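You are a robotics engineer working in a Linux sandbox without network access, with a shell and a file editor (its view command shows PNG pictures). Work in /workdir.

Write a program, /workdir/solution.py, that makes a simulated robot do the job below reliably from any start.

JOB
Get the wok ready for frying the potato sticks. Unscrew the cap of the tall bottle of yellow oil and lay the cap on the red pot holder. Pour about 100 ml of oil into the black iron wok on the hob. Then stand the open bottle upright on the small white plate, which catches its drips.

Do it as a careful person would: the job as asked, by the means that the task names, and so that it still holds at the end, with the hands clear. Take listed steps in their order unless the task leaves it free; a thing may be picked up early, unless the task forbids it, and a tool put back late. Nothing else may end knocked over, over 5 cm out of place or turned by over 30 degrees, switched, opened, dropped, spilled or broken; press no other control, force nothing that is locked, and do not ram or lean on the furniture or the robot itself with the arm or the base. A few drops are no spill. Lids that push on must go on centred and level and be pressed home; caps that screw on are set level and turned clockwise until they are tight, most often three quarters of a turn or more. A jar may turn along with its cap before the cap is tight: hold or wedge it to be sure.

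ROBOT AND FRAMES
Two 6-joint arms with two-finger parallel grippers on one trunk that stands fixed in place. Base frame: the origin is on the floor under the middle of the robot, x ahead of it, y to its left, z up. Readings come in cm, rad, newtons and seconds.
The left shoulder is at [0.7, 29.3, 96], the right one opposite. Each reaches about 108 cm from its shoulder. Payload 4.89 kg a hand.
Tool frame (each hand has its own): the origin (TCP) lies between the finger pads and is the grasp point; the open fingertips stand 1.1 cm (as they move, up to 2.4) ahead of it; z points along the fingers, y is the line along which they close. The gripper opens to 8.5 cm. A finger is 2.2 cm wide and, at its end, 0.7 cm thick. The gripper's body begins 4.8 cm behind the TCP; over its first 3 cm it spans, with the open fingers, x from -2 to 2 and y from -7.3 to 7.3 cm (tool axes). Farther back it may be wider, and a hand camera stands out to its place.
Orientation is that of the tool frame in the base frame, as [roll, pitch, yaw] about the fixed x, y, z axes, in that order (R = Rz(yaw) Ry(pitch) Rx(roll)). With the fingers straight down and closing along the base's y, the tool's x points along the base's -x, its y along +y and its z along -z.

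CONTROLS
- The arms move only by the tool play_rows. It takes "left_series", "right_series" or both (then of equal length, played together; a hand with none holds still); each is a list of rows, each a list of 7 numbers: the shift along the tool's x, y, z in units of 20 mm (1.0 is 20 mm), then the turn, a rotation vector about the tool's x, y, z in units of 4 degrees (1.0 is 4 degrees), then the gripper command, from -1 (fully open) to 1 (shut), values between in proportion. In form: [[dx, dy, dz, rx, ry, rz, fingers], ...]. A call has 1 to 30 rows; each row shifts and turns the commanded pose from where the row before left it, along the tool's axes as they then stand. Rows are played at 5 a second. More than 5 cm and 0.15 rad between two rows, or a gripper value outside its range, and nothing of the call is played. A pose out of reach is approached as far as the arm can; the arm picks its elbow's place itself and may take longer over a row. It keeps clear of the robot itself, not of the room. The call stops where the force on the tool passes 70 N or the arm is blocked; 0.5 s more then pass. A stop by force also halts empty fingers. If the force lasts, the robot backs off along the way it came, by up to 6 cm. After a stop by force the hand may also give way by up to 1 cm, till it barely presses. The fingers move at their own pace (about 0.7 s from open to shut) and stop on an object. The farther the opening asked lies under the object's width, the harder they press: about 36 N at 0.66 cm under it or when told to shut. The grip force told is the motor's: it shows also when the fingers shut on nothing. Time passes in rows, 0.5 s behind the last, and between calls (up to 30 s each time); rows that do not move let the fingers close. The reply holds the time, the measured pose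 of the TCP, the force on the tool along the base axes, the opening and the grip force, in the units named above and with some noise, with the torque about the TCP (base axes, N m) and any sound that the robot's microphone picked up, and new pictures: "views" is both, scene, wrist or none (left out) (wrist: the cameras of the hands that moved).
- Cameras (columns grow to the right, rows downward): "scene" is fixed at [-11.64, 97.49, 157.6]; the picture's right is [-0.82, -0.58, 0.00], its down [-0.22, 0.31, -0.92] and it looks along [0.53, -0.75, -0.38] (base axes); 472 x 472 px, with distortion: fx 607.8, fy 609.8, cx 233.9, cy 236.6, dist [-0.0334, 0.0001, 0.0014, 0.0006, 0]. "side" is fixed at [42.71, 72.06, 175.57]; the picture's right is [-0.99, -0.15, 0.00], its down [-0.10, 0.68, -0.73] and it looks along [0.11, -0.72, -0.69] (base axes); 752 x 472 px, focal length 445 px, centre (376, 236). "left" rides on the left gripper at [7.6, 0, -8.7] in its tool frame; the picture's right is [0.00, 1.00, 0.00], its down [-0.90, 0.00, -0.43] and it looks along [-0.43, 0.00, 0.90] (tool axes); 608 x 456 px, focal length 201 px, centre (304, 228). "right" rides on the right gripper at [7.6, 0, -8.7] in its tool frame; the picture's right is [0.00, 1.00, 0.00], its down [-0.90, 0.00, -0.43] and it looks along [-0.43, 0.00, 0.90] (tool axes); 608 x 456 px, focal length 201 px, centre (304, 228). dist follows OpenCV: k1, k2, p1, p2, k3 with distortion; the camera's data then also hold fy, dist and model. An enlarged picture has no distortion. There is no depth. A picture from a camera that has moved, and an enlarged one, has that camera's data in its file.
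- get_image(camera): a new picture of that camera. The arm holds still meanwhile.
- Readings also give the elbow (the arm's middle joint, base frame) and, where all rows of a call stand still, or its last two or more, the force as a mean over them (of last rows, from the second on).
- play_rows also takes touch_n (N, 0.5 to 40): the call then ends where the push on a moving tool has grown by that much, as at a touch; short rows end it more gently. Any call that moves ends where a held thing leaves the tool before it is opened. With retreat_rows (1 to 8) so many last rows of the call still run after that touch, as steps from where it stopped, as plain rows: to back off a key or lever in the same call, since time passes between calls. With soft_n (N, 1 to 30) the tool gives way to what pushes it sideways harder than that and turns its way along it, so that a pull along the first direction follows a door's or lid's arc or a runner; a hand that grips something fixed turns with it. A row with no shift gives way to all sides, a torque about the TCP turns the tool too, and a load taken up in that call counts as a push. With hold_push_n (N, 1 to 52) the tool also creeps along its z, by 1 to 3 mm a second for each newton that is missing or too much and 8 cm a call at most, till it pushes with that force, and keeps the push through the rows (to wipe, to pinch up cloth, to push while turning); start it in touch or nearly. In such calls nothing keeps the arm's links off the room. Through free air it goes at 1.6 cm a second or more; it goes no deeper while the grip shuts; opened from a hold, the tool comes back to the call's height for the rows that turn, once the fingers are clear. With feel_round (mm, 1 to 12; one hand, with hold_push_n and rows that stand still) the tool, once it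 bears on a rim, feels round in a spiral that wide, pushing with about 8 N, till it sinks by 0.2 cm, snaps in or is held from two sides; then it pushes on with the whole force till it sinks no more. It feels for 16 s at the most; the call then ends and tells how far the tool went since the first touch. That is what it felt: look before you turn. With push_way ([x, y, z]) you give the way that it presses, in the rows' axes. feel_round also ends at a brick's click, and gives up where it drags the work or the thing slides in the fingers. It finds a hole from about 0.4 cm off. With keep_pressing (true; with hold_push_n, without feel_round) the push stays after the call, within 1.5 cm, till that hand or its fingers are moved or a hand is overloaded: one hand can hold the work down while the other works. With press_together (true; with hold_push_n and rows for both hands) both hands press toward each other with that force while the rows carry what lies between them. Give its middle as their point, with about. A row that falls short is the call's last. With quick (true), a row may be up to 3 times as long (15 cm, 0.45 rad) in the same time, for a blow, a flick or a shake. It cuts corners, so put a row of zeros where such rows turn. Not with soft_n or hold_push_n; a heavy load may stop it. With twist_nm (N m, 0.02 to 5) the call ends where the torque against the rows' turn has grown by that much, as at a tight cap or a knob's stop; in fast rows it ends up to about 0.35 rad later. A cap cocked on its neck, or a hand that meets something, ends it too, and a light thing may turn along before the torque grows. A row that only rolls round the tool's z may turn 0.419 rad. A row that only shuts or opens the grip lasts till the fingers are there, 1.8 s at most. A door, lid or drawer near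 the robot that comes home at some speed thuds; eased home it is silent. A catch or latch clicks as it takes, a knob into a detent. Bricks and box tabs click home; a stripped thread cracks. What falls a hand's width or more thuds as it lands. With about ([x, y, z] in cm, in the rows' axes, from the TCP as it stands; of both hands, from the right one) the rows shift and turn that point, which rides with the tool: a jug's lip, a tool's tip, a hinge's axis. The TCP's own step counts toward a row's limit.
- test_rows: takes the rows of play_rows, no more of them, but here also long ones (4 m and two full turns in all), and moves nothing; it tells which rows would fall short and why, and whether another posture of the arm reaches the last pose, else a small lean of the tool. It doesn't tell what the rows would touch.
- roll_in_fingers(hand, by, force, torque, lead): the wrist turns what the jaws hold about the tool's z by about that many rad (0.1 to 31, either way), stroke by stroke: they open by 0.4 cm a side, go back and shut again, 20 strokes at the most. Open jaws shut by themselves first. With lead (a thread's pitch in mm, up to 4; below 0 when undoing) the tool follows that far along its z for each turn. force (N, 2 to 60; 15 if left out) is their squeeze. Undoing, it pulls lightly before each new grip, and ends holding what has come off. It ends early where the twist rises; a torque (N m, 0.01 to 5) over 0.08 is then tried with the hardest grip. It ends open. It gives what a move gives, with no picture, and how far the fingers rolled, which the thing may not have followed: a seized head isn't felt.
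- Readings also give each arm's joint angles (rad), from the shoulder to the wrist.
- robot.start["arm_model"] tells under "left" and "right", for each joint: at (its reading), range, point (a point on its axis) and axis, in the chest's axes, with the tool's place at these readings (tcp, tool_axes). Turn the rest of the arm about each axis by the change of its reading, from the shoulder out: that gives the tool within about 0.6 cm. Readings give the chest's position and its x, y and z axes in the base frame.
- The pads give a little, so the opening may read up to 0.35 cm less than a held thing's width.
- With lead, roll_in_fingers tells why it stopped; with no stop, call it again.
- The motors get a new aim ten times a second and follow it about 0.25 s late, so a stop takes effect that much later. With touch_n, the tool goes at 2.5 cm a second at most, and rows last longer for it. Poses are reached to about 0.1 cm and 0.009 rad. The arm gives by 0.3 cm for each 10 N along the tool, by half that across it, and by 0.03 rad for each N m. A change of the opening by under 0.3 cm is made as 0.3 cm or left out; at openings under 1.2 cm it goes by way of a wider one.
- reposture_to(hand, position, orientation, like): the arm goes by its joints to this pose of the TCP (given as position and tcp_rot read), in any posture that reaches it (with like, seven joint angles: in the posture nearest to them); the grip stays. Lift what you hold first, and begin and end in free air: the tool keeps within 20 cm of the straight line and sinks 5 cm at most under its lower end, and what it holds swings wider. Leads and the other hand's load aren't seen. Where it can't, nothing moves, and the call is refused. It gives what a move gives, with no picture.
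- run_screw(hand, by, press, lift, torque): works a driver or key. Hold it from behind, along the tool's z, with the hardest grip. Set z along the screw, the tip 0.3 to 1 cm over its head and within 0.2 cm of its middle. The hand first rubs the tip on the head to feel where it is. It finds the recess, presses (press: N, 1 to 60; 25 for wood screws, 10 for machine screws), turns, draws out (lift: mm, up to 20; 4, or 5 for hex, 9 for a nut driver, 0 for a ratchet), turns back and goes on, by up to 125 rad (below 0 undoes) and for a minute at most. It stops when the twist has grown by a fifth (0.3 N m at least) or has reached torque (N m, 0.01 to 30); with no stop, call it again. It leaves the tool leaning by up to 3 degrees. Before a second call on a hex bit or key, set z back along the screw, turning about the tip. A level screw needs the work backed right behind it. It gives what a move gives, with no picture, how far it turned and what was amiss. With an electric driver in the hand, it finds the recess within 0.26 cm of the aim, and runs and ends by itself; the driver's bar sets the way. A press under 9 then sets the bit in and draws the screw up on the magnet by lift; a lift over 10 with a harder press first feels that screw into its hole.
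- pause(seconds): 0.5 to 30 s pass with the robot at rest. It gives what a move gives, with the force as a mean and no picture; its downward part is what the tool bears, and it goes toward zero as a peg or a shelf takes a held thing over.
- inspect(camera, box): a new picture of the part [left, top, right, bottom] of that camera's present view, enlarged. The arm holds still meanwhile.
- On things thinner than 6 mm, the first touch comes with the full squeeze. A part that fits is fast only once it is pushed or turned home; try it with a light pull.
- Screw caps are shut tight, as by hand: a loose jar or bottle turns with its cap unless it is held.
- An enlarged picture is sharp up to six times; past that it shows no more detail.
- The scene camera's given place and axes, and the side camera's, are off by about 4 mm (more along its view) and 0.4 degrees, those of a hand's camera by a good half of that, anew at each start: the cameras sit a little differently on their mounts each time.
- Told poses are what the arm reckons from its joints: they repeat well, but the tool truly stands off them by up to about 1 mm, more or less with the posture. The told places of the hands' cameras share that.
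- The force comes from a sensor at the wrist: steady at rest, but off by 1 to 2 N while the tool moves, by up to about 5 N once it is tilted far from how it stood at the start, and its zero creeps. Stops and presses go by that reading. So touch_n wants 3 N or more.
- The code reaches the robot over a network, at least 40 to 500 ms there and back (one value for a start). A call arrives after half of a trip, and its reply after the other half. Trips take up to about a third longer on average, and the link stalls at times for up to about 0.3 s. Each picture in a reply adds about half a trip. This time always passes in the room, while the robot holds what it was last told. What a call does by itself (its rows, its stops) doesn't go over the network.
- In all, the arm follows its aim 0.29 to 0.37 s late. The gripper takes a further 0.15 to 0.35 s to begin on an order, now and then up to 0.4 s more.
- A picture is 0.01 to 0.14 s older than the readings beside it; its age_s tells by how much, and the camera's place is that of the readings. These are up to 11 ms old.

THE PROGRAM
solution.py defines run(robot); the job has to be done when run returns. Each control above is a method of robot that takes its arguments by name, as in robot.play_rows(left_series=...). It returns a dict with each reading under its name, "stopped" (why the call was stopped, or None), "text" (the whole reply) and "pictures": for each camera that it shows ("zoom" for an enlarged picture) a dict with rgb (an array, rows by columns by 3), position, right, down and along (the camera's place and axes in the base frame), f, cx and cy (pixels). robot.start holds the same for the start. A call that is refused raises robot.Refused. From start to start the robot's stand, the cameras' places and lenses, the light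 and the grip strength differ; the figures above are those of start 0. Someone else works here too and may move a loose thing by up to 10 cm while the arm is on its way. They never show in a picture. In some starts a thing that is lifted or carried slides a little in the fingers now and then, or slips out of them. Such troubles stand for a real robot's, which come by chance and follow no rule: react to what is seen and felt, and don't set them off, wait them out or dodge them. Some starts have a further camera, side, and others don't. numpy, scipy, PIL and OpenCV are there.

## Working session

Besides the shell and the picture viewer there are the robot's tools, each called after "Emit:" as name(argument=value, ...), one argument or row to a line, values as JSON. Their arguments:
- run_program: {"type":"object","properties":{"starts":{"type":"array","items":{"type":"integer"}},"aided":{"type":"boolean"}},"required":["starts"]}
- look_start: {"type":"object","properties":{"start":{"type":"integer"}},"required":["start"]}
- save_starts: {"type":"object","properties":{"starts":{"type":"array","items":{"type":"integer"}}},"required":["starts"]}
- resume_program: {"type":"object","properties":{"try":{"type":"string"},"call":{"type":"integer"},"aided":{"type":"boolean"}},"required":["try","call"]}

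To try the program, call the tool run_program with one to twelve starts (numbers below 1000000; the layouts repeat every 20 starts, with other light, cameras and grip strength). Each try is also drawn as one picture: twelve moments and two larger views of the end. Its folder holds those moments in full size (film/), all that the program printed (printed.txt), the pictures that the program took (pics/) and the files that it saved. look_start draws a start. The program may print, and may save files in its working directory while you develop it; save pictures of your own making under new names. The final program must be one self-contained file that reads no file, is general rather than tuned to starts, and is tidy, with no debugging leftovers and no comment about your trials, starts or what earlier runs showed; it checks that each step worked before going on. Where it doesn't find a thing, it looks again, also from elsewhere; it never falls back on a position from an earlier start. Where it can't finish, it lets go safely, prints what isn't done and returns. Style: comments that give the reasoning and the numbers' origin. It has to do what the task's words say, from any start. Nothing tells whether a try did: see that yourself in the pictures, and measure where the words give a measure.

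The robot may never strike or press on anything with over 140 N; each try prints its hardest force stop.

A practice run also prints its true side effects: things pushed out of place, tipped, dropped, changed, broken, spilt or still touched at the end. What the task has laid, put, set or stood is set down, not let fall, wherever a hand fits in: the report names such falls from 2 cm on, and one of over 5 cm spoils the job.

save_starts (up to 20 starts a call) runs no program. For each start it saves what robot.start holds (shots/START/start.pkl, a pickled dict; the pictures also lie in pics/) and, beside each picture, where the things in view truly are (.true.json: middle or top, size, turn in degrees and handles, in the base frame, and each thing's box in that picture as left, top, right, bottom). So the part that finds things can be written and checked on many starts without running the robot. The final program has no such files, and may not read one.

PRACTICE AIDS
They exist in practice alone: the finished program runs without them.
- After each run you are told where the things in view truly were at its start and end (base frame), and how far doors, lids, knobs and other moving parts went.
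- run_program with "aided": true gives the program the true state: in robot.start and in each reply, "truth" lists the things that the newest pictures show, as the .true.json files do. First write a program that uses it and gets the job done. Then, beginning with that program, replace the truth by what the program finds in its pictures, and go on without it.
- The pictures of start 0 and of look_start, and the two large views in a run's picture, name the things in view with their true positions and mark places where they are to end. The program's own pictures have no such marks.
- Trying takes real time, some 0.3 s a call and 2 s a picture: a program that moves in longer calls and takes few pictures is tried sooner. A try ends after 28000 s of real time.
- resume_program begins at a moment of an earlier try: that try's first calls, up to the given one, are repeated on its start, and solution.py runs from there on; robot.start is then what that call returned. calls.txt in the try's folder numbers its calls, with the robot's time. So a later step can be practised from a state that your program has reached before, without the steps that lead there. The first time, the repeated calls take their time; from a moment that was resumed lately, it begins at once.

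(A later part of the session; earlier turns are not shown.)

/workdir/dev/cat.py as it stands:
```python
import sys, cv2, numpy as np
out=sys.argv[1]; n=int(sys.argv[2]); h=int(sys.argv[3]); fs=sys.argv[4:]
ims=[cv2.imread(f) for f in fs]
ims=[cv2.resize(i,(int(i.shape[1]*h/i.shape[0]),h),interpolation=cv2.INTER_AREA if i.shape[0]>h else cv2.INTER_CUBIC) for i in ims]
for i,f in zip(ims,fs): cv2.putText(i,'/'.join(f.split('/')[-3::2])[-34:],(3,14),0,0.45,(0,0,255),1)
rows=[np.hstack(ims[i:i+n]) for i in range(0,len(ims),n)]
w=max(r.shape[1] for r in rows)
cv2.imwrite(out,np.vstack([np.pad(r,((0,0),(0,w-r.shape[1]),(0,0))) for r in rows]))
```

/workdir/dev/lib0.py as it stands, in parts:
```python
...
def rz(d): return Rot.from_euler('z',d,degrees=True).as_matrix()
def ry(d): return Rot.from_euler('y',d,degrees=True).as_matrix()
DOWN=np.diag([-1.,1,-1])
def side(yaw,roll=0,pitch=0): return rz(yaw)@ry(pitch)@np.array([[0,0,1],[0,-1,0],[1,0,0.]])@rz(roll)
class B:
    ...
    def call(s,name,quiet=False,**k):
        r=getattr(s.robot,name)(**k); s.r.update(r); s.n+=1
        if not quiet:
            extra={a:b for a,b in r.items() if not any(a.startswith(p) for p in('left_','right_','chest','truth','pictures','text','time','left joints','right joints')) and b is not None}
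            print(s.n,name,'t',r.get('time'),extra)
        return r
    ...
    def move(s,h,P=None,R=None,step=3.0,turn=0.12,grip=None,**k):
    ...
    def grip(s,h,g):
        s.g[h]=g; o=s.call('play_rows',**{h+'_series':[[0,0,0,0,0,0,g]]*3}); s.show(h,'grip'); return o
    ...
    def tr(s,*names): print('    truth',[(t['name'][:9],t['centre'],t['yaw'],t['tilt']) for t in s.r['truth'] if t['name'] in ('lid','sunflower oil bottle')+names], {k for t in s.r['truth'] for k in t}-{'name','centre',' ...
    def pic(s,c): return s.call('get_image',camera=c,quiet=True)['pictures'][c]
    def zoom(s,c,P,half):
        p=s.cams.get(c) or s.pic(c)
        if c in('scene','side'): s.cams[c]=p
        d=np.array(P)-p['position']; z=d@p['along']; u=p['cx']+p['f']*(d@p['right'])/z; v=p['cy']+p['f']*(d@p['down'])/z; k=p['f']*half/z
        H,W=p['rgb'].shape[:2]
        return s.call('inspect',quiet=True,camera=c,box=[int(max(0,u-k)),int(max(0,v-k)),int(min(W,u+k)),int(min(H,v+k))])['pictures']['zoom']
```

Emit:
resume_program(
  try="003_start0",
  call=21,
  aided=true,
)

```text
start 0: the program ran to its end; ended at 56 s after 7 calls; force stops 0; side effects: oil is still touched; oil/cap is still touched; picture: runs/004_start0/film.png
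truly, at the start (base frame, cm): sunflower oil bottle middle [60.0, 7.0, 103.6], turned -90.0 degrees; iron wok middle [79.0, -23.5, 100.0], turned 38.0 degrees; side plate middle [56.0, 27.0, 91.0], turned -90.0 degrees; lid middle [60.0, 7.0, 116.7], turned -90.0 degrees
truly, at the end (base frame, cm): sunflower oil bottle middle [60.0, 7.0, 103.6], turned -90.0 degrees; iron wok middle [79.0, -23.5, 100.0], turned 38.0 degrees; side plate middle [56.0, 27.0, 91.0], turned -90.0 degrees; lid middle [60.0, 7.0, 120.2], turned -90.0 degrees; potato stick middle [73.6, 13.0, 91.2], turned -56.0 degrees; potato stick middle [75.6, 12.7, 92.2], turned -17.0 degrees; potato stick middle [76.7, 11.5, 92.5], turned -5.0 degrees; potato stick middle [74.0, 17.5, 93.3], turned 58.0 degrees; potato stick middle [76.1, 14.5, 92.9], turned -2.0 degrees; potato stick middle [76.3, 13.6, 91.9], turned -15.0 degrees; potato stick middle [77.3, 11.1, 91.0], turned -2.0 degrees; potato stick middle [77.5, 14.5, 92.1], turned -19.0 degrees; potato stick middle [76.9, 15.8, 92.1], turned -20.0 degrees; scalloped glass bowl middle [77.0, 15.5, 92.6], turned -90.0 degrees; potato stick middle [76.9, 16.7, 92.3], turned -23.0 degrees; potato stick middle [77.6, 18.2, 92.0], turned -22.0 degrees
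1 roll_in_fingers t 54.2 {'stopped': 'it has come off its thread and is still held', 'fingers rolled': -6.283, 'strokes': 3}
36.0
left_joint angles: [0.571, 0.335, 0.0, 1.934, 0.698, -2.145, 0.0]
left_elbow: [17.41, 33.81, 136.1]
right_position: [59.92, 6.97, 119.06]
right_tcp_rot: [-3.141, -0.002, -0.004]
right_wrist_force: [-0.4, -0.3, -0.1]
right_ft_torque: [0.06, -0.06, 0.01]
right_grip_width: 3.64
right_gripper_force: 35.2
right_joint angles: [0.553, 0.611, 0.0, 0.635, 1.248, 1.573, -2.585]
right_elbow: [26.4, -28.61, 130.81]
chest position: [-0.01, 0.01, 96.01]
chest axes: [[1.0, 0.0, 0.0], [0.0, 1.0, 0.0], [0.0, 0.0, 1.0]]
fingers rolled: -6.283
strokes: 3
stopped: it has come off its thread and is still held
     right [59.92, 6.97, 119.06] [-3.141, -0.002, -0.004] F [-0.4, -0.3, -0.1] [0.0, -0.56, -0.17] T [0.06, -0.06, 0.01] w 3.64 35.2 q [0.553, 0.611, 0.0, 0.635, 1.248, 1.573, -2.585]
     left [60.0, 6.98, 100.95] [-2.115, -1.571, -1.025] F [5.4, -0.8, 0.0] [5.01, -0.81, 0.09] T [0.01, 0.02, 0.05] w 7.6 36.0 q [0.571, 0.335, 0.0, 1.934, 0.698, -2.145, 0.0]
    truth [('sunflower', [60.0, 7.0, 103.6], -90.0, 0), ('lid', [60.0, 7.0, 117.6], -90.0, 0)] set()
4 play_rows t 56.2 {}
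     right [59.95, 6.95, 121.58] [-3.141, -0.002, -0.004] F [-0.5, 0.1, -0.3] [0.0, -0.56, -0.17] T [0.0, -0.09, 0.0] w 3.64 35.5 q [0.552, 0.653, 0.0, 0.497, 1.15, 1.573, -2.585]
    truth [('sunflower', [60.0, 7.0, 103.6], -90.0, 0), ('lid', [60.0, 7.0, 120.2], -90.0, 0)] set()
```

```bash
cd /workdir; cat runs/004_start0/calls.txt | tail -8; python3 dev/cat.py dev/v.png 3 400 $(ls runs/004_start0/pics/*zoom.png | tail -3)
cat > dev/e3.py <<'E'
def run(robot):
    b=B(robot); b.g={'left':1,'right':0.3}; c=[60,7]
    b.move('right',[56,0,124],DOWN,turn=0.14)
    b.move('right',[51,-20,110],DOWN); b.pic('right')
    b.move('right',[51,-20,95],DOWN)
    b.move('right',[51,-20,92],DOWN,step=0.3,touch_n=3); b.pic('right'); b.tr('pot holder'); b.zoom('scene',[51,-20,92],6)
    b.grip('right',-0.2); b.tr()
    b.move('right',[51,-20,110],DOWN); b.pic('right'); b.tr()
    b.move('right',[55,-40,125],DOWN); b.pic('right')
    def series(n,dt=2):
        for i in range(n):
            r=robot.pause(seconds=dt); print('      ',r['time'],r['left_mean force'],r['left_ft_torque'],r['right_mean force'])
    series(10)
    b.move('left',[60,7,104],side(0),step=0.5); series(10); b.tr()
    b.move('left',[60,7,116],side(0)); series(3)
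    b.move('left',[76,-5,116],side(0)); series(3)
    b.pic('scene'); b.pic('side'); b.pic('left'); b.pic('right')
    for a in (20,40,50,60):
        b.move('left',[76,-5,116],side(0,a),turn=0.05); series(3); b.pic('left'); b.pic('right'); b.zoom('side',[76,-10,116],18)
E
cat dev/lib0.py dev/e3.py > solution.py
```

```text
21 29.7 s play_rows
22 54.2 s roll_in_fingers
23 54.3 s get_image
24 54.4 s inspect
25 56.2 s play_rows
26 56.2 s inspect
27 56.3 s get_image
28 56.4 s inspect
```

View /workdir/dev/v.png

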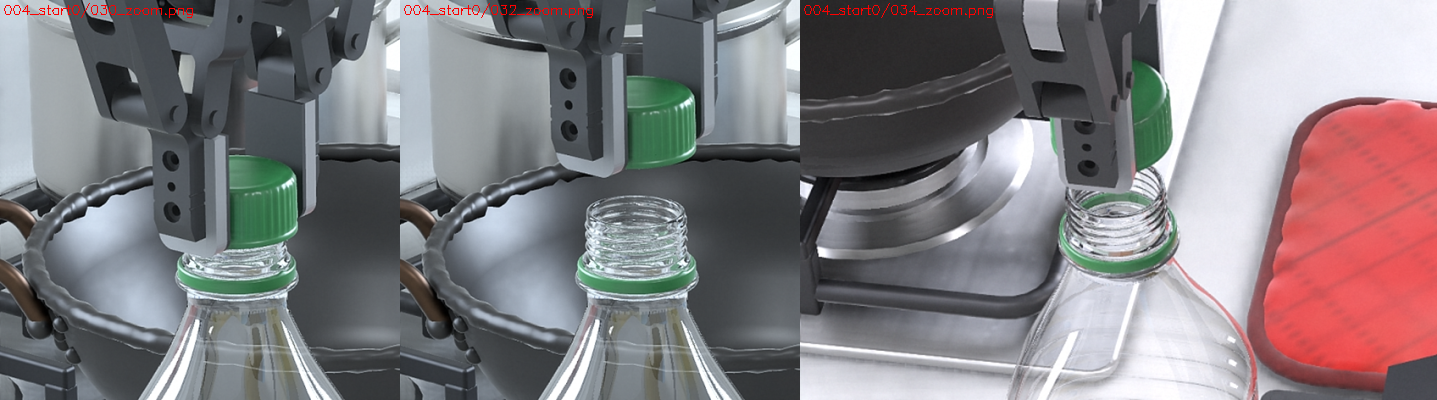

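```bash
cd /workdir; sed -i "s|b.move('right',\[56,0,124\],DOWN,turn=0.14)|b.move('right',[58,3,123],b.pose('right')[1]@rz(90),turn=0.14)|" dev/e3.py; cat dev/lib0.py dev/e3.py > solution.py
```

```text
(no output)
```

Emit:
resume_program(
  try="004_start0",
  call=25,
  aided=true,
)

```text
start 0: the program ran to its end; ended at 186 s after 75 calls; force stops 0; side effects: oil tipped; oil is still touched; picture: runs/005_start0/film.png
truly, at the start (base frame, cm): sunflower oil bottle middle [60.0, 7.0, 103.6], turned -90.0 degrees; iron wok middle [79.0, -23.5, 100.0], turned 38.0 degrees; side plate middle [56.0, 27.0, 91.0], turned -90.0 degrees; lid middle [60.0, 7.0, 116.7], turned -90.0 degrees
truly, at the end (base frame, cm): sunflower oil bottle middle [76.0, -7.3, 117.3], turned -90.0 degrees; iron wok middle [79.0, -23.5, 100.0], turned 38.0 degrees; side plate middle [56.0, 27.0, 91.0], turned -90.0 degrees; skimmer middle [83.5, -1.5, 90.9], turned 2.0 degrees; potato stick middle [76.7, 11.5, 92.5], turned -5.0 degrees; potato stick middle [75.6, 12.7, 92.2], turned -17.0 degrees; potato stick middle [76.1, 14.5, 92.9], turned -2.0 degrees; potato stick middle [76.3, 13.6, 91.9], turned -15.0 degrees; potato stick middle [77.5, 14.5, 92.1], turned -19.0 degrees; scalloped glass bowl middle [77.0, 15.5, 92.6], turned -90.0 degrees; potato stick middle [76.9, 15.8, 92.0], turned -21.0 degrees; potato stick middle [74.0, 17.5, 93.3], turned 58.0 degrees; potato stick middle [76.9, 16.7, 92.3], turned -23.0 degrees; potato stick middle [79.1, 16.7, 92.3], turned -21.0 degrees; potato stick middle [77.6, 18.2, 92.0], turned -22.0 degrees; potato stick middle [78.9, 18.8, 92.1], turned -26.0 degrees
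, -1.571, -2.974] F [5.2, -0.7, -4.2] [5.37, -0.85, 0.0] T [0.0, 0.08, 0.07] w 7.56 35.8 q [0.571, 0.157, 0.0, 1.723, 0.307, -2.145, 0.002]
       131.6 [5.02, -0.91, -4.31] [0.0, 0.05, 0.09] [-0.83, -0.49, 0.24]
       134.1 [5.06, -0.92, -4.3] [-0.01, 0.08, 0.07] [-0.89, -0.49, 0.21]
       136.7 [5.09, -0.89, -4.28] [0.0, 0.1, 0.05] [-0.89, -0.56, 0.25]
16 play_rows t 138.8 {}
     left [75.96, -5.11, 115.93] [3.019, -1.569, 0.119] F [5.4, -0.7, -3.9] [5.37, -0.85, 0.0] T [-0.01, 0.15, 0.05] w 7.56 35.5 q [0.593, 0.637, 0.0, 1.04, 0.103, -2.162, 0.002]
       141.4 [5.19, -0.74, -4.26] [0.0, 0.08, 0.05] [-0.74, -0.08, -0.02]
       143.9 [5.16, -0.74, -4.3] [-0.01, 0.1, 0.11] [-0.72, -0.06, -0.04]
       146.5 [5.16, -0.73, -4.28] [-0.01, 0.08, 0.06] [-0.74, 0.01, -0.07]
21 play_rows t 149.0 {}
     left [76.09, -4.97, 116.0] [-1.557, -1.224, -1.585] F [5.0, -0.9, -4.5] [5.37, -0.85, 0.0] T [-0.09, 0.04, 0.09] w 7.6 35.5 q [0.592, 0.635, 0.0, 1.045, 0.115, -2.161, -0.351]
       151.5 [5.03, -0.88, -4.39] [-0.09, 0.05, 0.07] [-0.78, 0.01, -0.09]
       154.1 [5.03, -0.88, -4.37] [-0.09, 0.08, 0.12] [-0.79, -0.01, -0.09]
       156.7 [5.04, -0.96, -4.36] [-0.08, 0.03, 0.08] [-0.81, -0.01, -0.11]
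26 play_rows t 159.4 {}
     left [76.01, -4.92, 116.04] [-1.574, -0.873, -1.567] F [5.2, -0.9, -4.1] [5.37, -0.85, 0.0] T [-0.14, 0.12, 0.1] w 7.6 36.0 q [0.592, 0.635, 0.0, 1.04, 0.101, -2.162, -0.696]
       161.9 [5.38, -0.97, -4.18] [-0.14, 0.13, 0.12] [-0.83, 0.02, -0.09]
       164.5 [5.41, -0.94, -4.21] [-0.14, 0.08, 0.11] [-0.8, -0.03, -0.05]
       167.0 [5.42, -0.92, -4.24] [-0.13, 0.07, 0.04] [-0.81, -0.06, -0.08]
30 play_rows t 168.9 {}
     left [76.05, -5.02, 116.01] [-1.572, -0.696, -1.569] F [5.4, -0.9, -3.9] [5.37, -0.85, 0.0] T [-0.17, 0.14, 0.08] w 7.6 36.2 q [0.593, 0.639, 0.0, 1.038, 0.105, -2.164, -0.873]
       171.4 [5.36, -0.86, -3.95] [-0.17, 0.14, 0.1] [-0.83, 0.01, -0.1]
       174.0 [5.39, -0.84, -3.97] [-0.17, 0.15, 0.08] [-0.83, 0.03, -0.07]
       176.5 [5.39, -0.82, -3.98] [-0.16, 0.1, 0.1] [-0.85, 0.04, -0.07]
34 play_rows t 178.4 {}
     left [75.96, -5.01, 115.97] [-1.569, -0.522, -1.569] F [5.4, -0.9, -4.4] [5.37, -0.85, 0.0] T [-0.16, 0.06, 0.08] w 7.6 36.0 q [0.593, 0.635, 0.0, 1.044, 0.11, -2.166, -1.049]
       180.9 [5.31, -0.76, -4.03] [-0.16, 0.14, 0.05] [-0.86, 0.08, -0.1]
       183.5 [5.3, -0.78, -4.01] [-0.17, 0.09, 0.09] [-0.84, 0.12, -0.1]
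       186.0 [5.31, -0.72, -4.03] [-0.16, 0.1, 0.05] [-0.81, 0.07, -0.09]
```

```bash
cd /workdir; cut -c1-200 runs/005_start0/printed.txt | head -62; python3 dev/cat.py dev/v.png 4 340 $(ls runs/005_start0/pics/*.png | tail -21 | sed -n '1,9p;19,21p')
```

```text
1 play_rows t 59.4 {}
     right [57.96, 2.96, 123.04] [-3.14, 0.001, -1.571] F [0.0, -0.8, -0.1] None T [0.13, 0.0, 0.02] w 3.64 35.4 q [0.517, 0.511, 0.0, 0.691, 1.204, 1.569, -1.054]
2 play_rows t 63.2 {}
     right [50.94, -19.92, 109.98] [-3.14, -0.002, 3.14] F [-0.5, -0.3, 0.0] None T [0.06, -0.08, 0.0] w 3.64 35.5 q [0.187, -0.016, 0.0, 1.695, 1.677, 1.573, 0.188]
4 play_rows t 65.1 {}
     right [51.02, -20.0, 95.07] [-3.14, -0.004, 3.14] F [-0.4, 0.0, 0.8] None T [-0.01, -0.06, 0.01] w 3.64 35.3 q [0.185, 0.096, 0.0, 1.981, 2.073, 1.573, 0.187]
5 play_rows t 67.3 {'stopped': "stopped in row 8 (right hand): the force on the tool changed by as much as was asked; the commanded pose now lies on the row's line, as far along as the tool got", 'sto
     right [51.05, -20.0, 93.39] [3.138, 0.003, 3.14] F [0.1, -0.3, 1.1] None T [0.06, -0.06, 0.01] w 3.64 35.0 q [0.183, 0.115, 0.0, 2.012, 2.131, 1.569, 0.185]
    truth [('sunflower', [60.0, 7.0, 103.6], -90.0, 0), ('lid', [51.0, -20.0, 92.0], 90.0, 0), ('pot holde', [51.0, -20.0, 90.6], 0.0, 0)] set()
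9 play_rows t 69.5 {}
    grip right [51.04, -19.99, 93.39] [3.138, 0.003, 3.14] F [0.1, -0.6, 0.2] [0.0, -0.43, 0.25] T [0.09, 0.0, 0.02] w 5.17 0.0 q [0.183, 0.115, 0.0, 2.011, 2.131, 1.569, 0.185]
    truth [('sunflower', [60.0, 7.0, 103.6], -90.0, 0), ('lid', [51.0, -20.0, 92.0], 90.0, 1)] set()
10 play_rows t 71.5 {}
     right [51.0, -19.99, 110.01] [-3.14, 0.002, 3.14] F [-0.3, -0.6, 0.1] [0.0, -0.43, 0.25] T [0.08, -0.05, 0.02] w 5.17 0.1 q [0.185, -0.017, 0.0, 1.698, 1.682, 1.573, 0.185]
    truth [('sunflower', [60.0, 7.0, 103.6], -90.0, 0), ('lid', [51.0, -20.0, 92.0], 90.0, 1)] set()
12 play_rows t 74.1 {}
     right [55.03, -39.94, 124.99] [-3.142, 0.002, 3.14] F [-1.0, -0.6, 0.1] [0.0, -0.43, 0.25] T [0.06, -0.15, 0.0] w 5.17 0.1 q [-0.234, -0.012, 0.0, 1.307, 1.295, 1.571, -0.234]
       76.8 [5.15, -0.68, 0.07] [0.01, 0.02, 0.04] [-0.95, -0.4, -0.05]
       79.3 [5.22, -0.78, 0.07] [0.06, 0.03, 0.04] [-1.0, -0.42, -0.07]
       81.9 [5.29, -0.85, 0.11] [0.06, 0.03, 0.1] [-1.03, -0.43, -0.09]
       84.4 [5.29, -0.91, 0.13] [0.01, 0.03, 0.18] [-1.01, -0.43, -0.08]
       87.0 [5.32, -0.94, 0.16] [0.01, 0.05, 0.17] [-1.04, -0.43, -0.05]
       89.5 [5.31, -0.96, 0.11] [0.01, 0.1, 0.15] [-1.0, -0.42, -0.09]
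       92.1 [5.31, -0.95, 0.14] [-0.02, 0.04, 0.09] [-0.96, -0.43, -0.08]
       94.7 [5.32, -0.91, 0.13] [0.05, 0.01, 0.04] [-1.0, -0.42, -0.02]
       97.2 [5.37, -0.89, 0.14] [-0.01, 0.1, 0.17] [-1.02, -0.44, 0.0]
       99.8 [5.4, -0.9, 0.13] [-0.03, -0.01, 0.15] [-1.05, -0.41, -0.01]
14 play_rows t 101.9 {}
     left [59.99, 6.99, 104.01] [-0.794, -1.571, -2.346] F [5.1, -1.5, -4.4] [5.37, -0.85, 0.0] T [-0.01, 0.05, 0.16] w 7.56 35.8 q [0.571, 0.288, 0.0, 1.901, 0.618, -2.145, 0.002]
       104.5 [5.17, -1.31, -4.33] [-0.01, 0.08, 0.15] [-1.03, -0.38, 0.05]
       107.0 [5.18, -1.35, -4.34] [-0.01, 0.06, 0.14] [-1.01, -0.38, 0.05]
       109.6 [5.2, -1.35, -4.32] [-0.01, 0.04, 0.14] [-1.03, -0.36, 0.05]
       112.1 [5.21, -1.35, -4.35] [-0.01, 0.08, 0.12] [-1.06, -0.31, 0.04]
       114.7 [5.18, -1.37, -4.33] [-0.01, 0.09, 0.12] [-1.03, -0.28, 0.01]
       117.2 [5.16, -1.31, -4.33] [0.0, 0.06, 0.17] [-1.04, -0.3, 0.03]
       119.8 [5.15, -1.27, -4.34] [-0.01, 0.07, 0.16] [-1.07, -0.28, 0.04]
       122.3 [5.14, -1.26, -4.32] [-0.01, 0.07, 0.15] [-1.08, -0.27, -0.01]
       124.9 [5.12, -1.23, -4.3] [0.0, 0.07, 0.14] [-1.09, -0.28, 0.02]
       127.5 [5.11, -1.2, -4.3] [-0.01, 0.07, 0.14] [-1.08, -0.3, 0.01]
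    truth [('sunflower', [60.0, 7.0, 106.7], -90.0, 0)] set()
15 play_rows t 129.0 {}
     left [59.98, 7.0, 116.05] [-0.166, -1.571, -2.974] F [5.2, -0.7, -4.2] [5.37, -0.85, 0.0] T [0.0, 0.08, 0.07] w 7.56 35.8 q [0.571, 0.157, 0.0, 1.723, 0.307, -2.145, 0.002]
       131.6 [5.02, -0.91, -4.31] [0.0, 0.05, 0.09] [-0.83, -0.49, 0.24]
       134.1 [5.06, -0.92, -4.3] [-0.01, 0.08, 0.07] [-0.89, -0.49, 0.21]
       136.7 [5.09, -0.89, -4.28] [0.0, 0.1, 0.05] [-0.89, -0.56, 0.25]
16 play_rows t 138.8 {}
     left [75.96, -5.11, 115.93] [3.019, -1.569, 0.119] F [5.4, -0.7, -3.9] [5.37, -0.85, 0.0] T [-0.01, 0.15, 0.05] w 7.56 35.5 q [0.593, 0.637, 0.0, 1.04, 0.103, -2.162, 0.002]
       141.4 [5.19, -0.74, -4.26] [0.0, 0.08, 0.05] [-0.74, -0.08, -0.02]
       143.9 [5.16, -0.74, -4.3] [-0.01, 0.1, 0.11] [-0.72, -0.06, -0.04]
       146.5 [5.16, -0.73, -4.28] [-0.01, 0.08, 0.06] [-0.74, 0.01, -0.07]
21 play_rows t 149.0 {}
     left [76.09, -4.97, 116.0] [-1.557, -1.224, -1.585] F [5.0, -0.9, -4.5] [5.37, -0.85, 0.0] T [-0.09, 0.04, 0.09] w 7.6 35.5 q [0.592, 0.635, 0.0, 1.045, 0.115, -2.161, -0.351]
       151.5 [5.03, -0.88, -4.39] [-0.09, 0.05, 0.07] [-0.78, 0.01, -0.09]
       154.1 [5.03, -0.88, -4.37] [-0.09, 0.08, 0.12] [-0.79, -0.01, -0.09]
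       156.7 [5.04, -0.96, -4.36] [-0.08, 0.03, 0.08] [-0.81, -0.01, -0.11]
26 play_rows t 159.4 {}
     left [76.01, -4.92, 116.04] [-1.574, -0.873, -1.567] F [5.2, -0.9, -4.1] [5.37, -0.85, 0.0] T [-0.14, 0.12, 0.1] w 7.6 36.0 q [0.592, 0.635, 0.0, 1.04, 0.101, -2.162, -0.696]
       161.9 [5.38, -0.97, -4.18] [-0.14, 0.13, 0.12] [-0.83, 0.02, -0.09]
       164.5 [5.41, -0.94, -4.21] [-0.14, 0.08, 0.11] [-0.8, -0.03, -0.05]
       167.0 [5.42, -0.92, -4.24] [-0.13, 0.07, 0.04] [-0.81, -0.06, -0.08]
30 play_rows t 168.9 {}
     left [76.05, -5.02, 116.01] [-1.572, -0.696, -1.569] F [5.4, -0.9, -3.9] [5.37, -0.85, 0.0] T [-0.17, 0.14, 0.08] w 7.6 36.2 q [0.593, 0.639, 0.0, 1.038, 0.105, -2.164, -0.873]
```

View /workdir/dev/v.png

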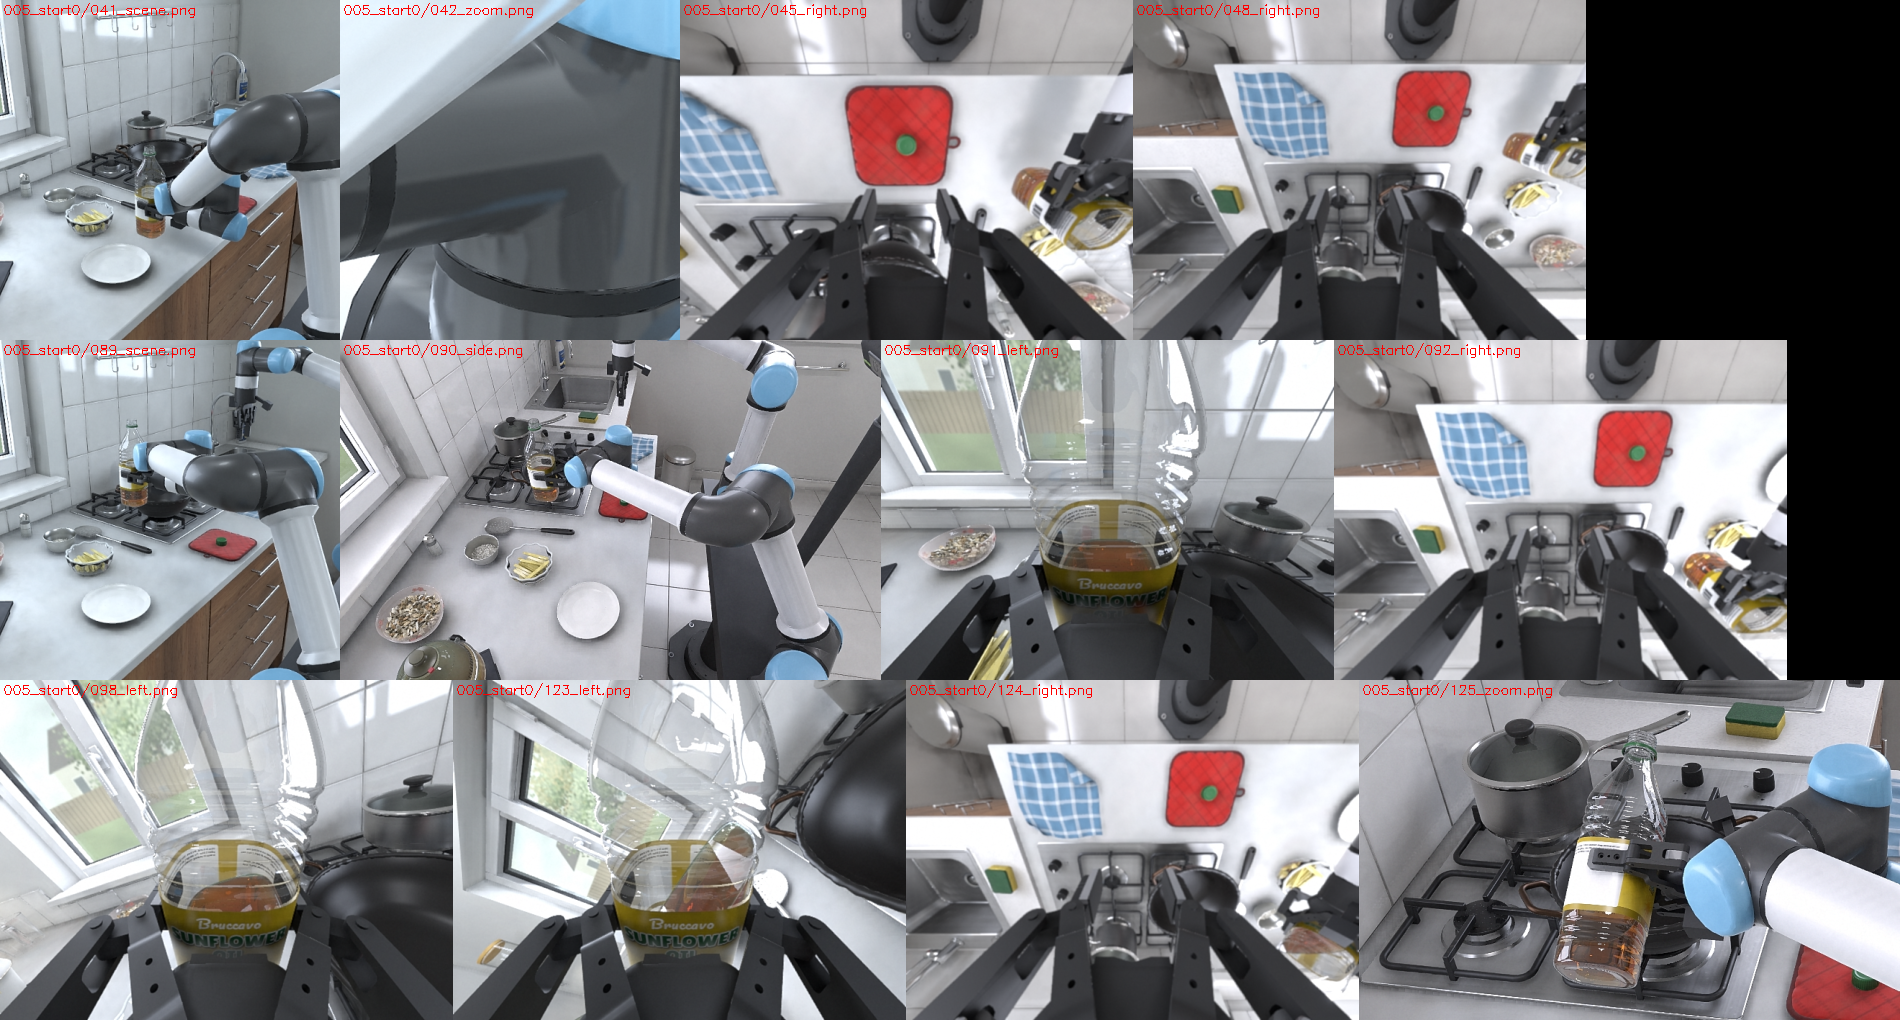

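```bash
cd /workdir; tail -3 runs/005_start0/calls.txt; cat > dev/e4.py <<'E'
def run(robot):
    b=B(robot); b.g={'left':1,'right':-1}; L=np.array([79,-21,115.]); lip=np.array([16.3,1.2,0])
    def series(n,dt=0.5):
        for i in range(n):
            r=b.call('pause',seconds=dt,quiet=True); print('      ',r['time'],r['left_mean force'],r['left_ft_torque'],r.get('sound'))
    def at(a,turn=0.05):
        R=side(0,a); P=L-side(0,80)@lip; b.move('left',P,R,turn=turn,step=1); print('ANGLE',a)
    b.move('right',[66,-42,122],rz(45)@ry(-20)@DOWN); b.pic('right')
    at(0,0.1); series(2); b.pic('left'); b.call('inspect',camera='left',box=[204,180,404,330])
    at(66,0.08); series(3)
    for a in (70,73,76,78,80,81,82,83,84,85):
        at(a,0.03); series(6); b.pic('left'); b.zoom('right',[79,-21,106],16)
    at(70,0.1); series(3); b.zoom('right',[79,-21,100],12)
    at(0,0.1); series(3); b.pic('left'); b.call('inspect',camera='left',box=[204,180,404,330])
E
cat dev/lib0.py dev/e4.py > solution.py
```

```text
98 186.1 s get_image
99 186.2 s get_image
100 186.2 s inspect
```

Emit:
resume_program(
  try="005_start0",
  call=96,
  aided=true,
)

```text
start 0: the program ran to its end; ended at 286 s after 123 calls; force stops 0; side effects: oil is still touched; picture: runs/006_start0/film.png
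truly, at the start (base frame, cm): sunflower oil bottle middle [60.0, 7.0, 103.6], turned -90.0 degrees; iron wok middle [79.0, -23.5, 100.0], turned 38.0 degrees; side plate middle [56.0, 27.0, 91.0], turned -90.0 degrees; lid middle [60.0, 7.0, 116.7], turned -90.0 degrees
truly, at the end (base frame, cm): sunflower oil bottle middle [79.0, -4.8, 116.0], turned -90.0 degrees; iron wok middle [79.0, -23.5, 100.0], turned 38.0 degrees; side plate middle [56.0, 27.0, 91.0], turned -90.0 degrees; skimmer middle [83.5, -1.5, 90.9], turned 2.0 degrees; potato stick middle [76.7, 11.5, 92.5], turned -5.0 degrees; potato stick middle [75.6, 12.7, 92.2], turned -17.0 degrees; potato stick middle [76.1, 14.5, 92.9], turned -2.0 degrees; potato stick middle [76.3, 13.6, 91.9], turned -15.0 degrees; potato stick middle [77.5, 14.5, 92.1], turned -19.0 degrees; scalloped glass bowl middle [77.0, 15.5, 92.6], turned -90.0 degrees; potato stick middle [76.9, 15.8, 92.0], turned -21.0 degrees; potato stick middle [79.1, 16.7, 92.3], turned -21.0 degrees; potato stick middle [76.9, 16.7, 92.3], turned -23.0 degrees; potato stick middle [74.0, 17.5, 93.3], turned 58.0 degrees; small steel bowl middle [94.5, 12.0, 92.4], turned -90.0 degrees; potato stick middle [77.6, 18.2, 92.0], turned -22.0 degrees
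3.31] [-1.564, -0.121, -1.574] F [5.3, -0.8, -4.1] [5.36, -0.84, -4.24] T [-0.07, 0.09, 0.09] w 7.6 35.6 q [0.564, 0.696, 0.0, 1.014, 0.148, -2.131, -1.454]
ANGLE 83
       254.3 [5.4, -0.92, -4.16] [-0.06, 0.08, 0.09] None
       255.4 [5.44, -0.93, -4.17] [-0.06, 0.12, 0.13] None
       256.4 [5.42, -0.94, -4.17] [-0.06, 0.09, 0.1] None
       257.5 [5.41, -0.91, -4.16] [-0.06, 0.1, 0.11] None
       258.6 [5.41, -0.91, -4.18] [-0.07, 0.1, 0.1] None
       259.6 [5.37, -0.94, -4.2] [-0.06, 0.06, 0.09] None
92 play_rows t 260.8 {}
     left [79.0, -4.74, 113.33] [-1.574, -0.108, -1.565] F [5.4, -0.8, -4.3] [5.37, -0.94, -4.2] T [-0.06, 0.07, 0.08] w 7.6 35.7 q [0.565, 0.703, 0.0, 0.997, 0.124, -2.142, -1.461]
ANGLE 84
       261.9 [5.28, -0.64, -4.04] [-0.06, 0.1, 0.03] None
       262.9 [5.28, -0.67, -4.02] [-0.06, 0.09, 0.08] None
       264.0 [5.32, -0.68, -4.04] [-0.06, 0.1, 0.08] None
       265.1 [5.29, -0.66, -4.06] [-0.06, 0.13, 0.05] None
       266.1 [5.33, -0.65, -4.08] [-0.05, 0.09, 0.09] None
       267.2 [5.29, -0.64, -4.06] [-0.05, 0.12, 0.08] None
102 play_rows t 268.4 {}
     left [79.03, -4.72, 113.42] [-1.571, -0.084, -1.574] F [5.5, -1.0, -3.9] [5.29, -0.64, -4.06] T [-0.04, 0.14, 0.1] w 7.6 35.8 q [0.562, 0.698, 0.0, 1.005, 0.131, -2.129, -1.487]
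ANGLE 85
       269.4 [5.36, -0.82, -3.99] [-0.04, 0.15, 0.08] None
       270.5 [5.37, -0.79, -4.03] [-0.06, 0.12, 0.04] None
       271.5 [5.38, -0.78, -4.02] [-0.04, 0.11, 0.03] None
       272.6 [5.39, -0.77, -3.98] [-0.05, 0.13, 0.08] None
       273.6 [5.4, -0.78, -3.98] [-0.05, 0.14, 0.06] None
       274.8 [5.39, -0.75, -3.94] [-0.05, 0.17, 0.08] None
112 play_rows t 276.4 {}
     left [78.96, -4.78, 113.34] [-1.569, -0.349, -1.574] F [5.5, -0.7, -3.8] [5.39, -0.75, -3.94] T [-0.15, 0.13, 0.05] w 7.6 35.9 q [0.564, 0.698, 0.0, 1.007, 0.136, -2.131, -1.223]
ANGLE 70
       277.5 [5.39, -0.75, -3.92] [-0.15, 0.12, 0.08] None
       278.5 [5.43, -0.75, -3.93] [-0.15, 0.15, 0.06] None
       279.6 [5.39, -0.76, -3.9] [-0.15, 0.12, 0.06] None
118 play_rows t 283.1 {}
     left [79.0, -4.79, 113.33] [-1.34, -1.567, -1.799] F [5.4, -0.8, -4.1] [5.39, -0.76, -3.9] T [0.01, 0.08, 0.08] w 7.56 36.0 q [0.565, 0.702, 0.0, 1.0, 0.133, -2.138, -0.005]
ANGLE 0
       284.2 [5.4, -0.73, -4.13] [0.02, 0.09, 0.07] None
       285.2 [5.44, -0.79, -4.12] [0.01, 0.1, 0.09] None
       286.3 [5.43, -0.8, -4.11] [0.02, 0.05, 0.1] None
123 inspect t None {'3.04 times; it has an f, cx and cy of its own': ''}
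```

```bash
cd /workdir; grep -v play_rows runs/006_start0/printed.txt | grep -v '^     left' | awk '/ANGLE/{printf "\n%s: ",$2} /^       /{gsub(/\]/,"",$4); printf "%s ",$4}'; python3 dev/cat.py dev/v.png 4 340 $(ls runs/006_start0/pics/*.png | tail -37 | sed -n '2,3p;7p;16p;22p;28p;31,37p' | head -12)
```

```text
0: -4.03 -4.05 
66: -4.31 -4.26 -4.25 
70: -4.09 -4.09 -4.12 -4.13 -4.12 -4.11 
73: -4.18 -4.17 -4.17 -4.16 -4.14 -4.17 
76: -4.17 -4.18 -4.16 -4.16 -4.11 -4.17 
78: -3.96 -3.93 -3.92 -3.86 -3.89 -3.94 
80: -3.96 -3.97 -3.94 -3.94 -3.92 -3.92 
81: -3.84 -3.78 -3.81 -3.8 -3.82 -3.8 
82: -4.24 -4.21 -4.23 -4.25 -4.22 -4.24 
83: -4.16 -4.17 -4.17 -4.16 -4.18 -4.2 
84: -4.04 -4.02 -4.04 -4.06 -4.08 -4.06 
85: -3.99 -4.03 -4.02 -3.98 -3.98 -3.94 
70: -3.92 -3.93 -3.9 
0: -4.13 -4.12 -4.11 
```

View /workdir/dev/v.png

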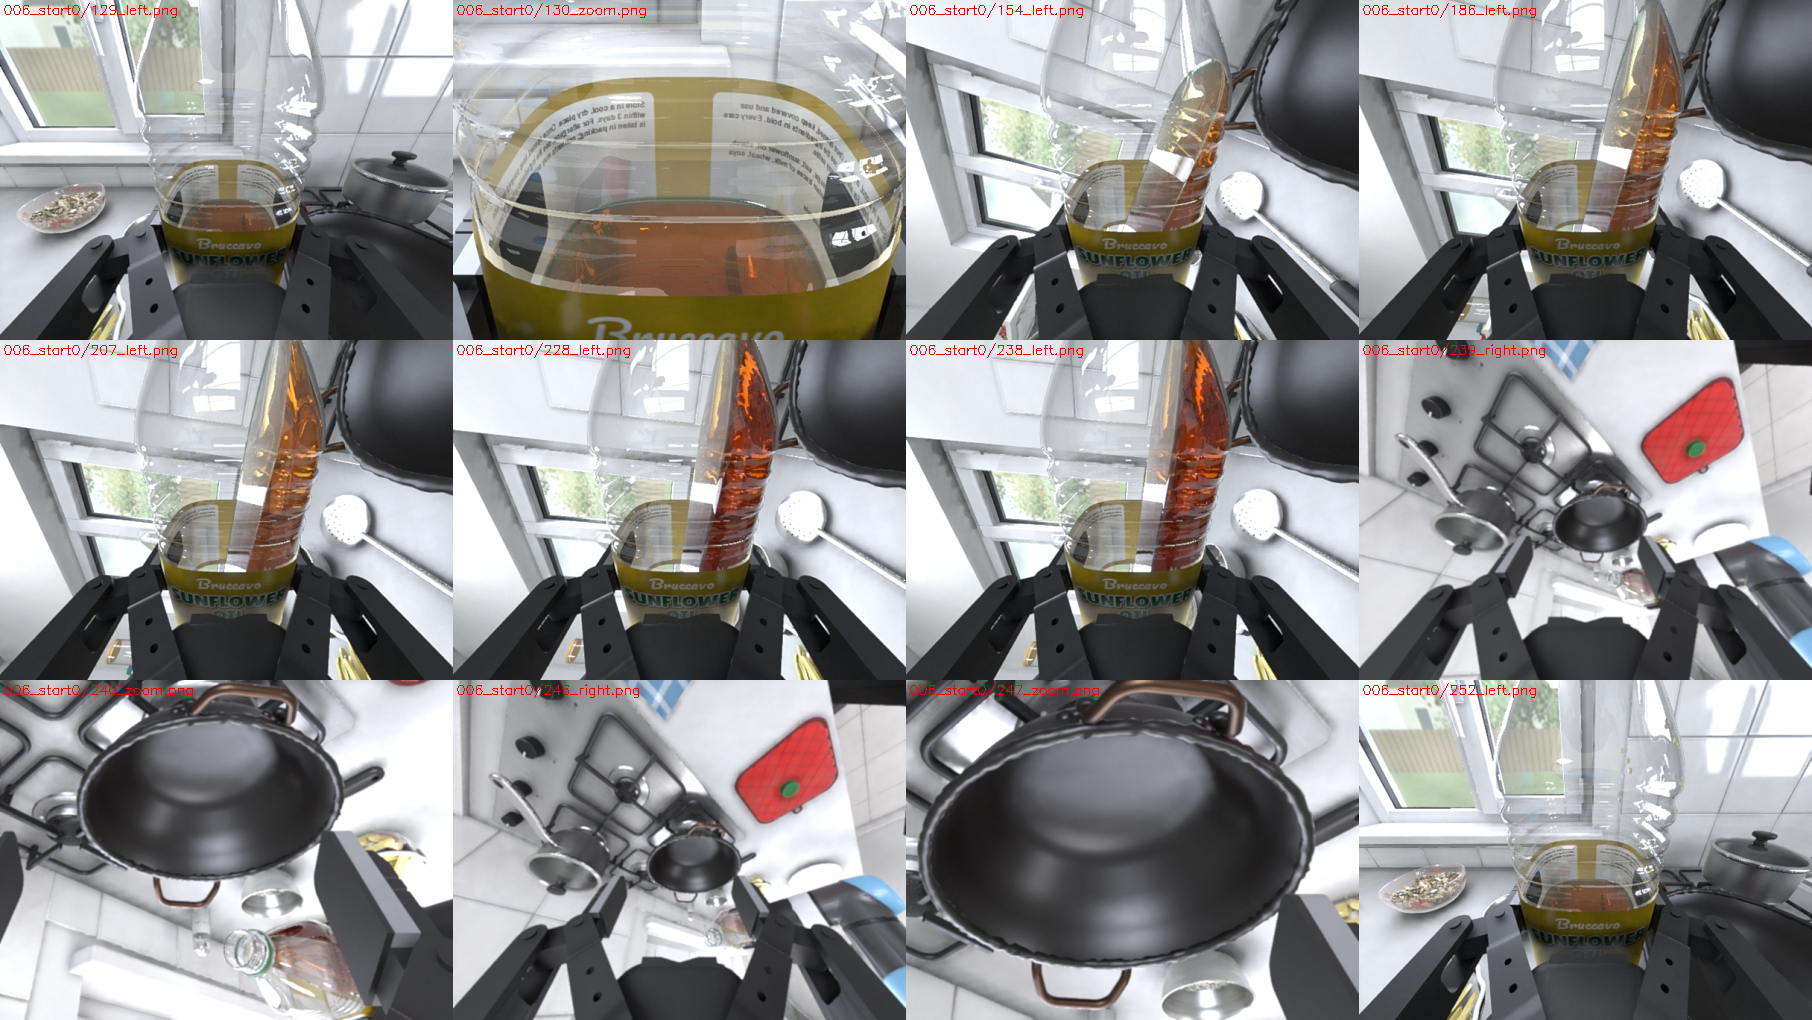

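```bash
cd /workdir; tail -24 runs/006_start0/calls.txt | head -12; cat > dev/e5.py <<'E'
def run(robot):
    b=B(robot); b.g={'left':1,'right':-1}; L=np.array([79,-21,115.]); lip=np.array([16.3,1.2,0])
    def series(n,dt=0.5):
        for i in range(n):
            r=b.call('pause',seconds=dt,quiet=True); print('      ',r['time'],r['left_mean force'],r['left_ft_torque'],r.get('sound'))
    def at(a,turn=0.05):
        R=side(0,a); P=L-side(0,80)@lip; b.move('left',P,R,turn=turn,step=1); print('ANGLE',a)
    b.move('right',[66,-40,118],rz(45)@ry(-40)@DOWN); b.pic('right')
    for a in (86,87,88,89,90,91):
        at(a,0.03); series(1); b.call('inspect',camera='right',box=[200,150,420,350],quiet=True); series(9); b.pic('left'); b.call('inspect',camera='right',box=[200,150,420,350],quiet=True)
    at(70,0.1); series(3); b.zoom('right',[79,-21,100],12)
    at(0,0.1); series(3); b.pic('left'); b.call('inspect',camera='left',box=[204,180,404,330])
E
cat dev/lib0.py dev/e5.py > solution.py
```

```text
196 267.3 s get_image
197 267.4 s inspect
198 268.4 s play_rows
199 269.4 s pause
200 270.5 s pause
201 271.5 s pause
202 272.6 s pause
203 273.6 s pause
204 274.8 s pause
205 274.8 s get_image
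206 274.9 s get_image
207 275.0 s inspect
```

Emit:
resume_program(
  try="006_start0",
  call=204,
  aided=true,
)

```text
start 0: the program ran to its end; ended at 359 s after 98 calls; force stops 0; side effects: oil is still touched; picture: runs/007_start0/film.png
truly, at the start (base frame, cm): sunflower oil bottle middle [60.0, 7.0, 103.6], turned -90.0 degrees; iron wok middle [79.0, -23.5, 100.0], turned 38.0 degrees; side plate middle [56.0, 27.0, 91.0], turned -90.0 degrees; lid middle [60.0, 7.0, 116.7], turned -90.0 degrees
truly, at the end (base frame, cm): sunflower oil bottle middle [79.0, -4.8, 116.0], turned -90.0 degrees; iron wok middle [79.0, -23.5, 100.0], turned 38.0 degrees; side plate middle [56.0, 27.0, 91.0], turned -90.0 degrees; skimmer middle [83.5, -1.5, 90.9], turned 2.0 degrees; potato stick middle [76.7, 11.5, 92.5], turned -5.0 degrees; potato stick middle [75.6, 12.7, 92.2], turned -17.0 degrees; potato stick middle [76.1, 14.5, 92.9], turned -2.0 degrees; potato stick middle [76.3, 13.6, 91.9], turned -15.0 degrees; potato stick middle [77.5, 14.5, 92.1], turned -19.0 degrees; scalloped glass bowl middle [77.0, 15.5, 92.6], turned -90.0 degrees; potato stick middle [76.9, 15.8, 92.0], turned -21.0 degrees; potato stick middle [79.1, 16.7, 92.3], turned -21.0 degrees; potato stick middle [76.9, 16.7, 92.3], turned -23.0 degrees; potato stick middle [74.0, 17.5, 93.3], turned 58.0 degrees; small steel bowl middle [94.5, 12.0, 92.4], turned -90.0 degrees; potato stick middle [77.6, 18.2, 92.0], turned -22.0 degrees
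 0.1, 0.04] None
       323.4 [5.27, -0.66, -4.19] [0.0, 0.06, 0.04] None
59 play_rows t 324.5 {}
     left [78.96, -4.74, 113.37] [-1.571, 0.005, -1.578] F [5.4, -0.9, -4.1] [5.27, -0.66, -4.19] T [0.03, 0.08, 0.09] w 7.6 36.0 q [0.562, 0.696, 0.0, 1.009, 0.133, -2.126, -1.574]
ANGLE 90
       325.6 [5.35, -0.81, -3.89] [0.03, 0.1, 0.06] None
       326.7 [5.35, -0.79, -3.81] [0.01, 0.11, 0.05] None
       327.8 [5.34, -0.81, -3.78] [0.02, 0.05, 0.1] None
       328.8 [5.31, -0.8, -3.73] [0.02, 0.08, 0.07] None
       329.9 [5.32, -0.77, -3.69] [0.03, 0.08, 0.11] None
       330.9 [5.31, -0.78, -3.62] [0.02, 0.11, 0.06] None
       332.0 [5.31, -0.81, -3.61] [0.02, 0.09, 0.1] None
       333.0 [5.29, -0.83, -3.6] [0.03, 0.09, 0.09] None
       334.1 [5.29, -0.82, -3.6] [0.02, 0.13, 0.09] None
       335.1 [5.29, -0.79, -3.56] [0.02, 0.1, 0.08] None
73 play_rows t 336.3 {}
     left [79.05, -4.83, 113.27] [-1.569, 0.018, -1.569] F [5.5, -0.6, -3.2] [5.29, -0.79, -3.56] T [0.03, 0.17, 0.04] w 7.6 35.6 q [0.565, 0.703, 0.0, 1.0, 0.133, -2.138, -1.588]
ANGLE 91
       337.3 [5.57, -0.74, -3.35] [0.02, 0.17, 0.1] None
       338.5 [5.62, -0.76, -3.28] [0.02, 0.11, 0.09] None
       339.5 [5.61, -0.77, -3.29] [0.02, 0.13, 0.05] None
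       340.6 [5.65, -0.81, -3.26] [0.02, 0.15, 0.06] None
       341.6 [5.67, -0.84, -3.26] [0.02, 0.16, 0.07] None
       342.7 [5.67, -0.82, -3.22] [0.02, 0.08, 0.05] None
       343.8 [5.67, -0.8, -3.21] [0.02, 0.11, 0.07] None
       344.8 [5.67, -0.83, -3.22] [0.01, 0.13, 0.08] None
       345.9 [5.66, -0.84, -3.21] [0.01, 0.13, 0.09] None
       346.9 [5.64, -0.83, -3.16] [0.02, 0.15, 0.06] None
87 play_rows t 348.6 {}
     left [78.97, -4.68, 113.39] [-1.571, -0.347, -1.571] F [5.3, -0.9, -3.4] [5.64, -0.83, -3.16] T [-0.11, 0.08, 0.1] w 7.6 35.9 q [0.564, 0.698, 0.0, 1.005, 0.133, -2.136, -1.223]
ANGLE 70
       349.7 [5.53, -0.86, -3.33] [-0.1, 0.05, 0.07] None
       350.8 [5.52, -0.89, -3.31] [-0.11, 0.07, 0.13] None
       351.8 [5.57, -0.89, -3.31] [-0.11, 0.08, 0.11] None
93 play_rows t 355.4 {}
     left [79.03, -4.75, 113.31] [-1.047, -1.566, -2.093] F [5.6, -1.2, -3.4] [5.57, -0.89, -3.31] T [0.0, 0.08, 0.14] w 7.56 36.4 q [0.565, 0.7, 0.0, 1.004, 0.138, -2.138, -0.007]
ANGLE 0
       356.4 [5.45, -1.21, -3.3] [0.0, 0.1, 0.17] None
       357.5 [5.49, -1.27, -3.29] [0.0, 0.12, 0.15] None
       358.5 [5.49, -1.24, -3.29] [0.01, 0.11, 0.17] None
98 inspect t None {'3.04 times; it has an f, cx and cy of its own': ''}
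```

```bash
cd /workdir; R=$(ls -d runs/* | tail -1); grep -v play_rows $R/printed.txt | grep -v '^     left' | awk '/ANGLE/{printf "\n%s: ",$2} /^       /{gsub(/\]/,"",$4); printf "%s ",$4}'; grep -v 'None$' $R/printed.txt | grep '^       ' | head -3; python3 dev/cat.py dev/v.png 5 320 $(ls $R/pics/*zoom.png | tail -14) $(ls $R/pics/*right.png | tail -1)
```

```text
86: -3.99 -3.96 -3.98 -3.98 -3.96 -3.95 -3.95 -3.95 -3.92 -3.91 
87: -4.11 -4.1 -4.09 -4.14 -4.12 -4.15 -4.17 -4.17 -4.17 -4.14 
88: -4.22 -4.26 -4.26 -4.24 -4.23 -4.24 -4.22 -4.26 -4.27 -4.28 
89: -4.21 -4.19 -4.24 -4.22 -4.22 -4.17 -4.16 -4.16 -4.21 -4.19 
90: -3.89 -3.81 -3.78 -3.73 -3.69 -3.62 -3.61 -3.6 -3.6 -3.56 
91: -3.35 -3.28 -3.29 -3.26 -3.26 -3.22 -3.21 -3.22 -3.21 -3.16 
70: -3.33 -3.31 -3.31 
0: -3.3 -3.29 -3.29 
```

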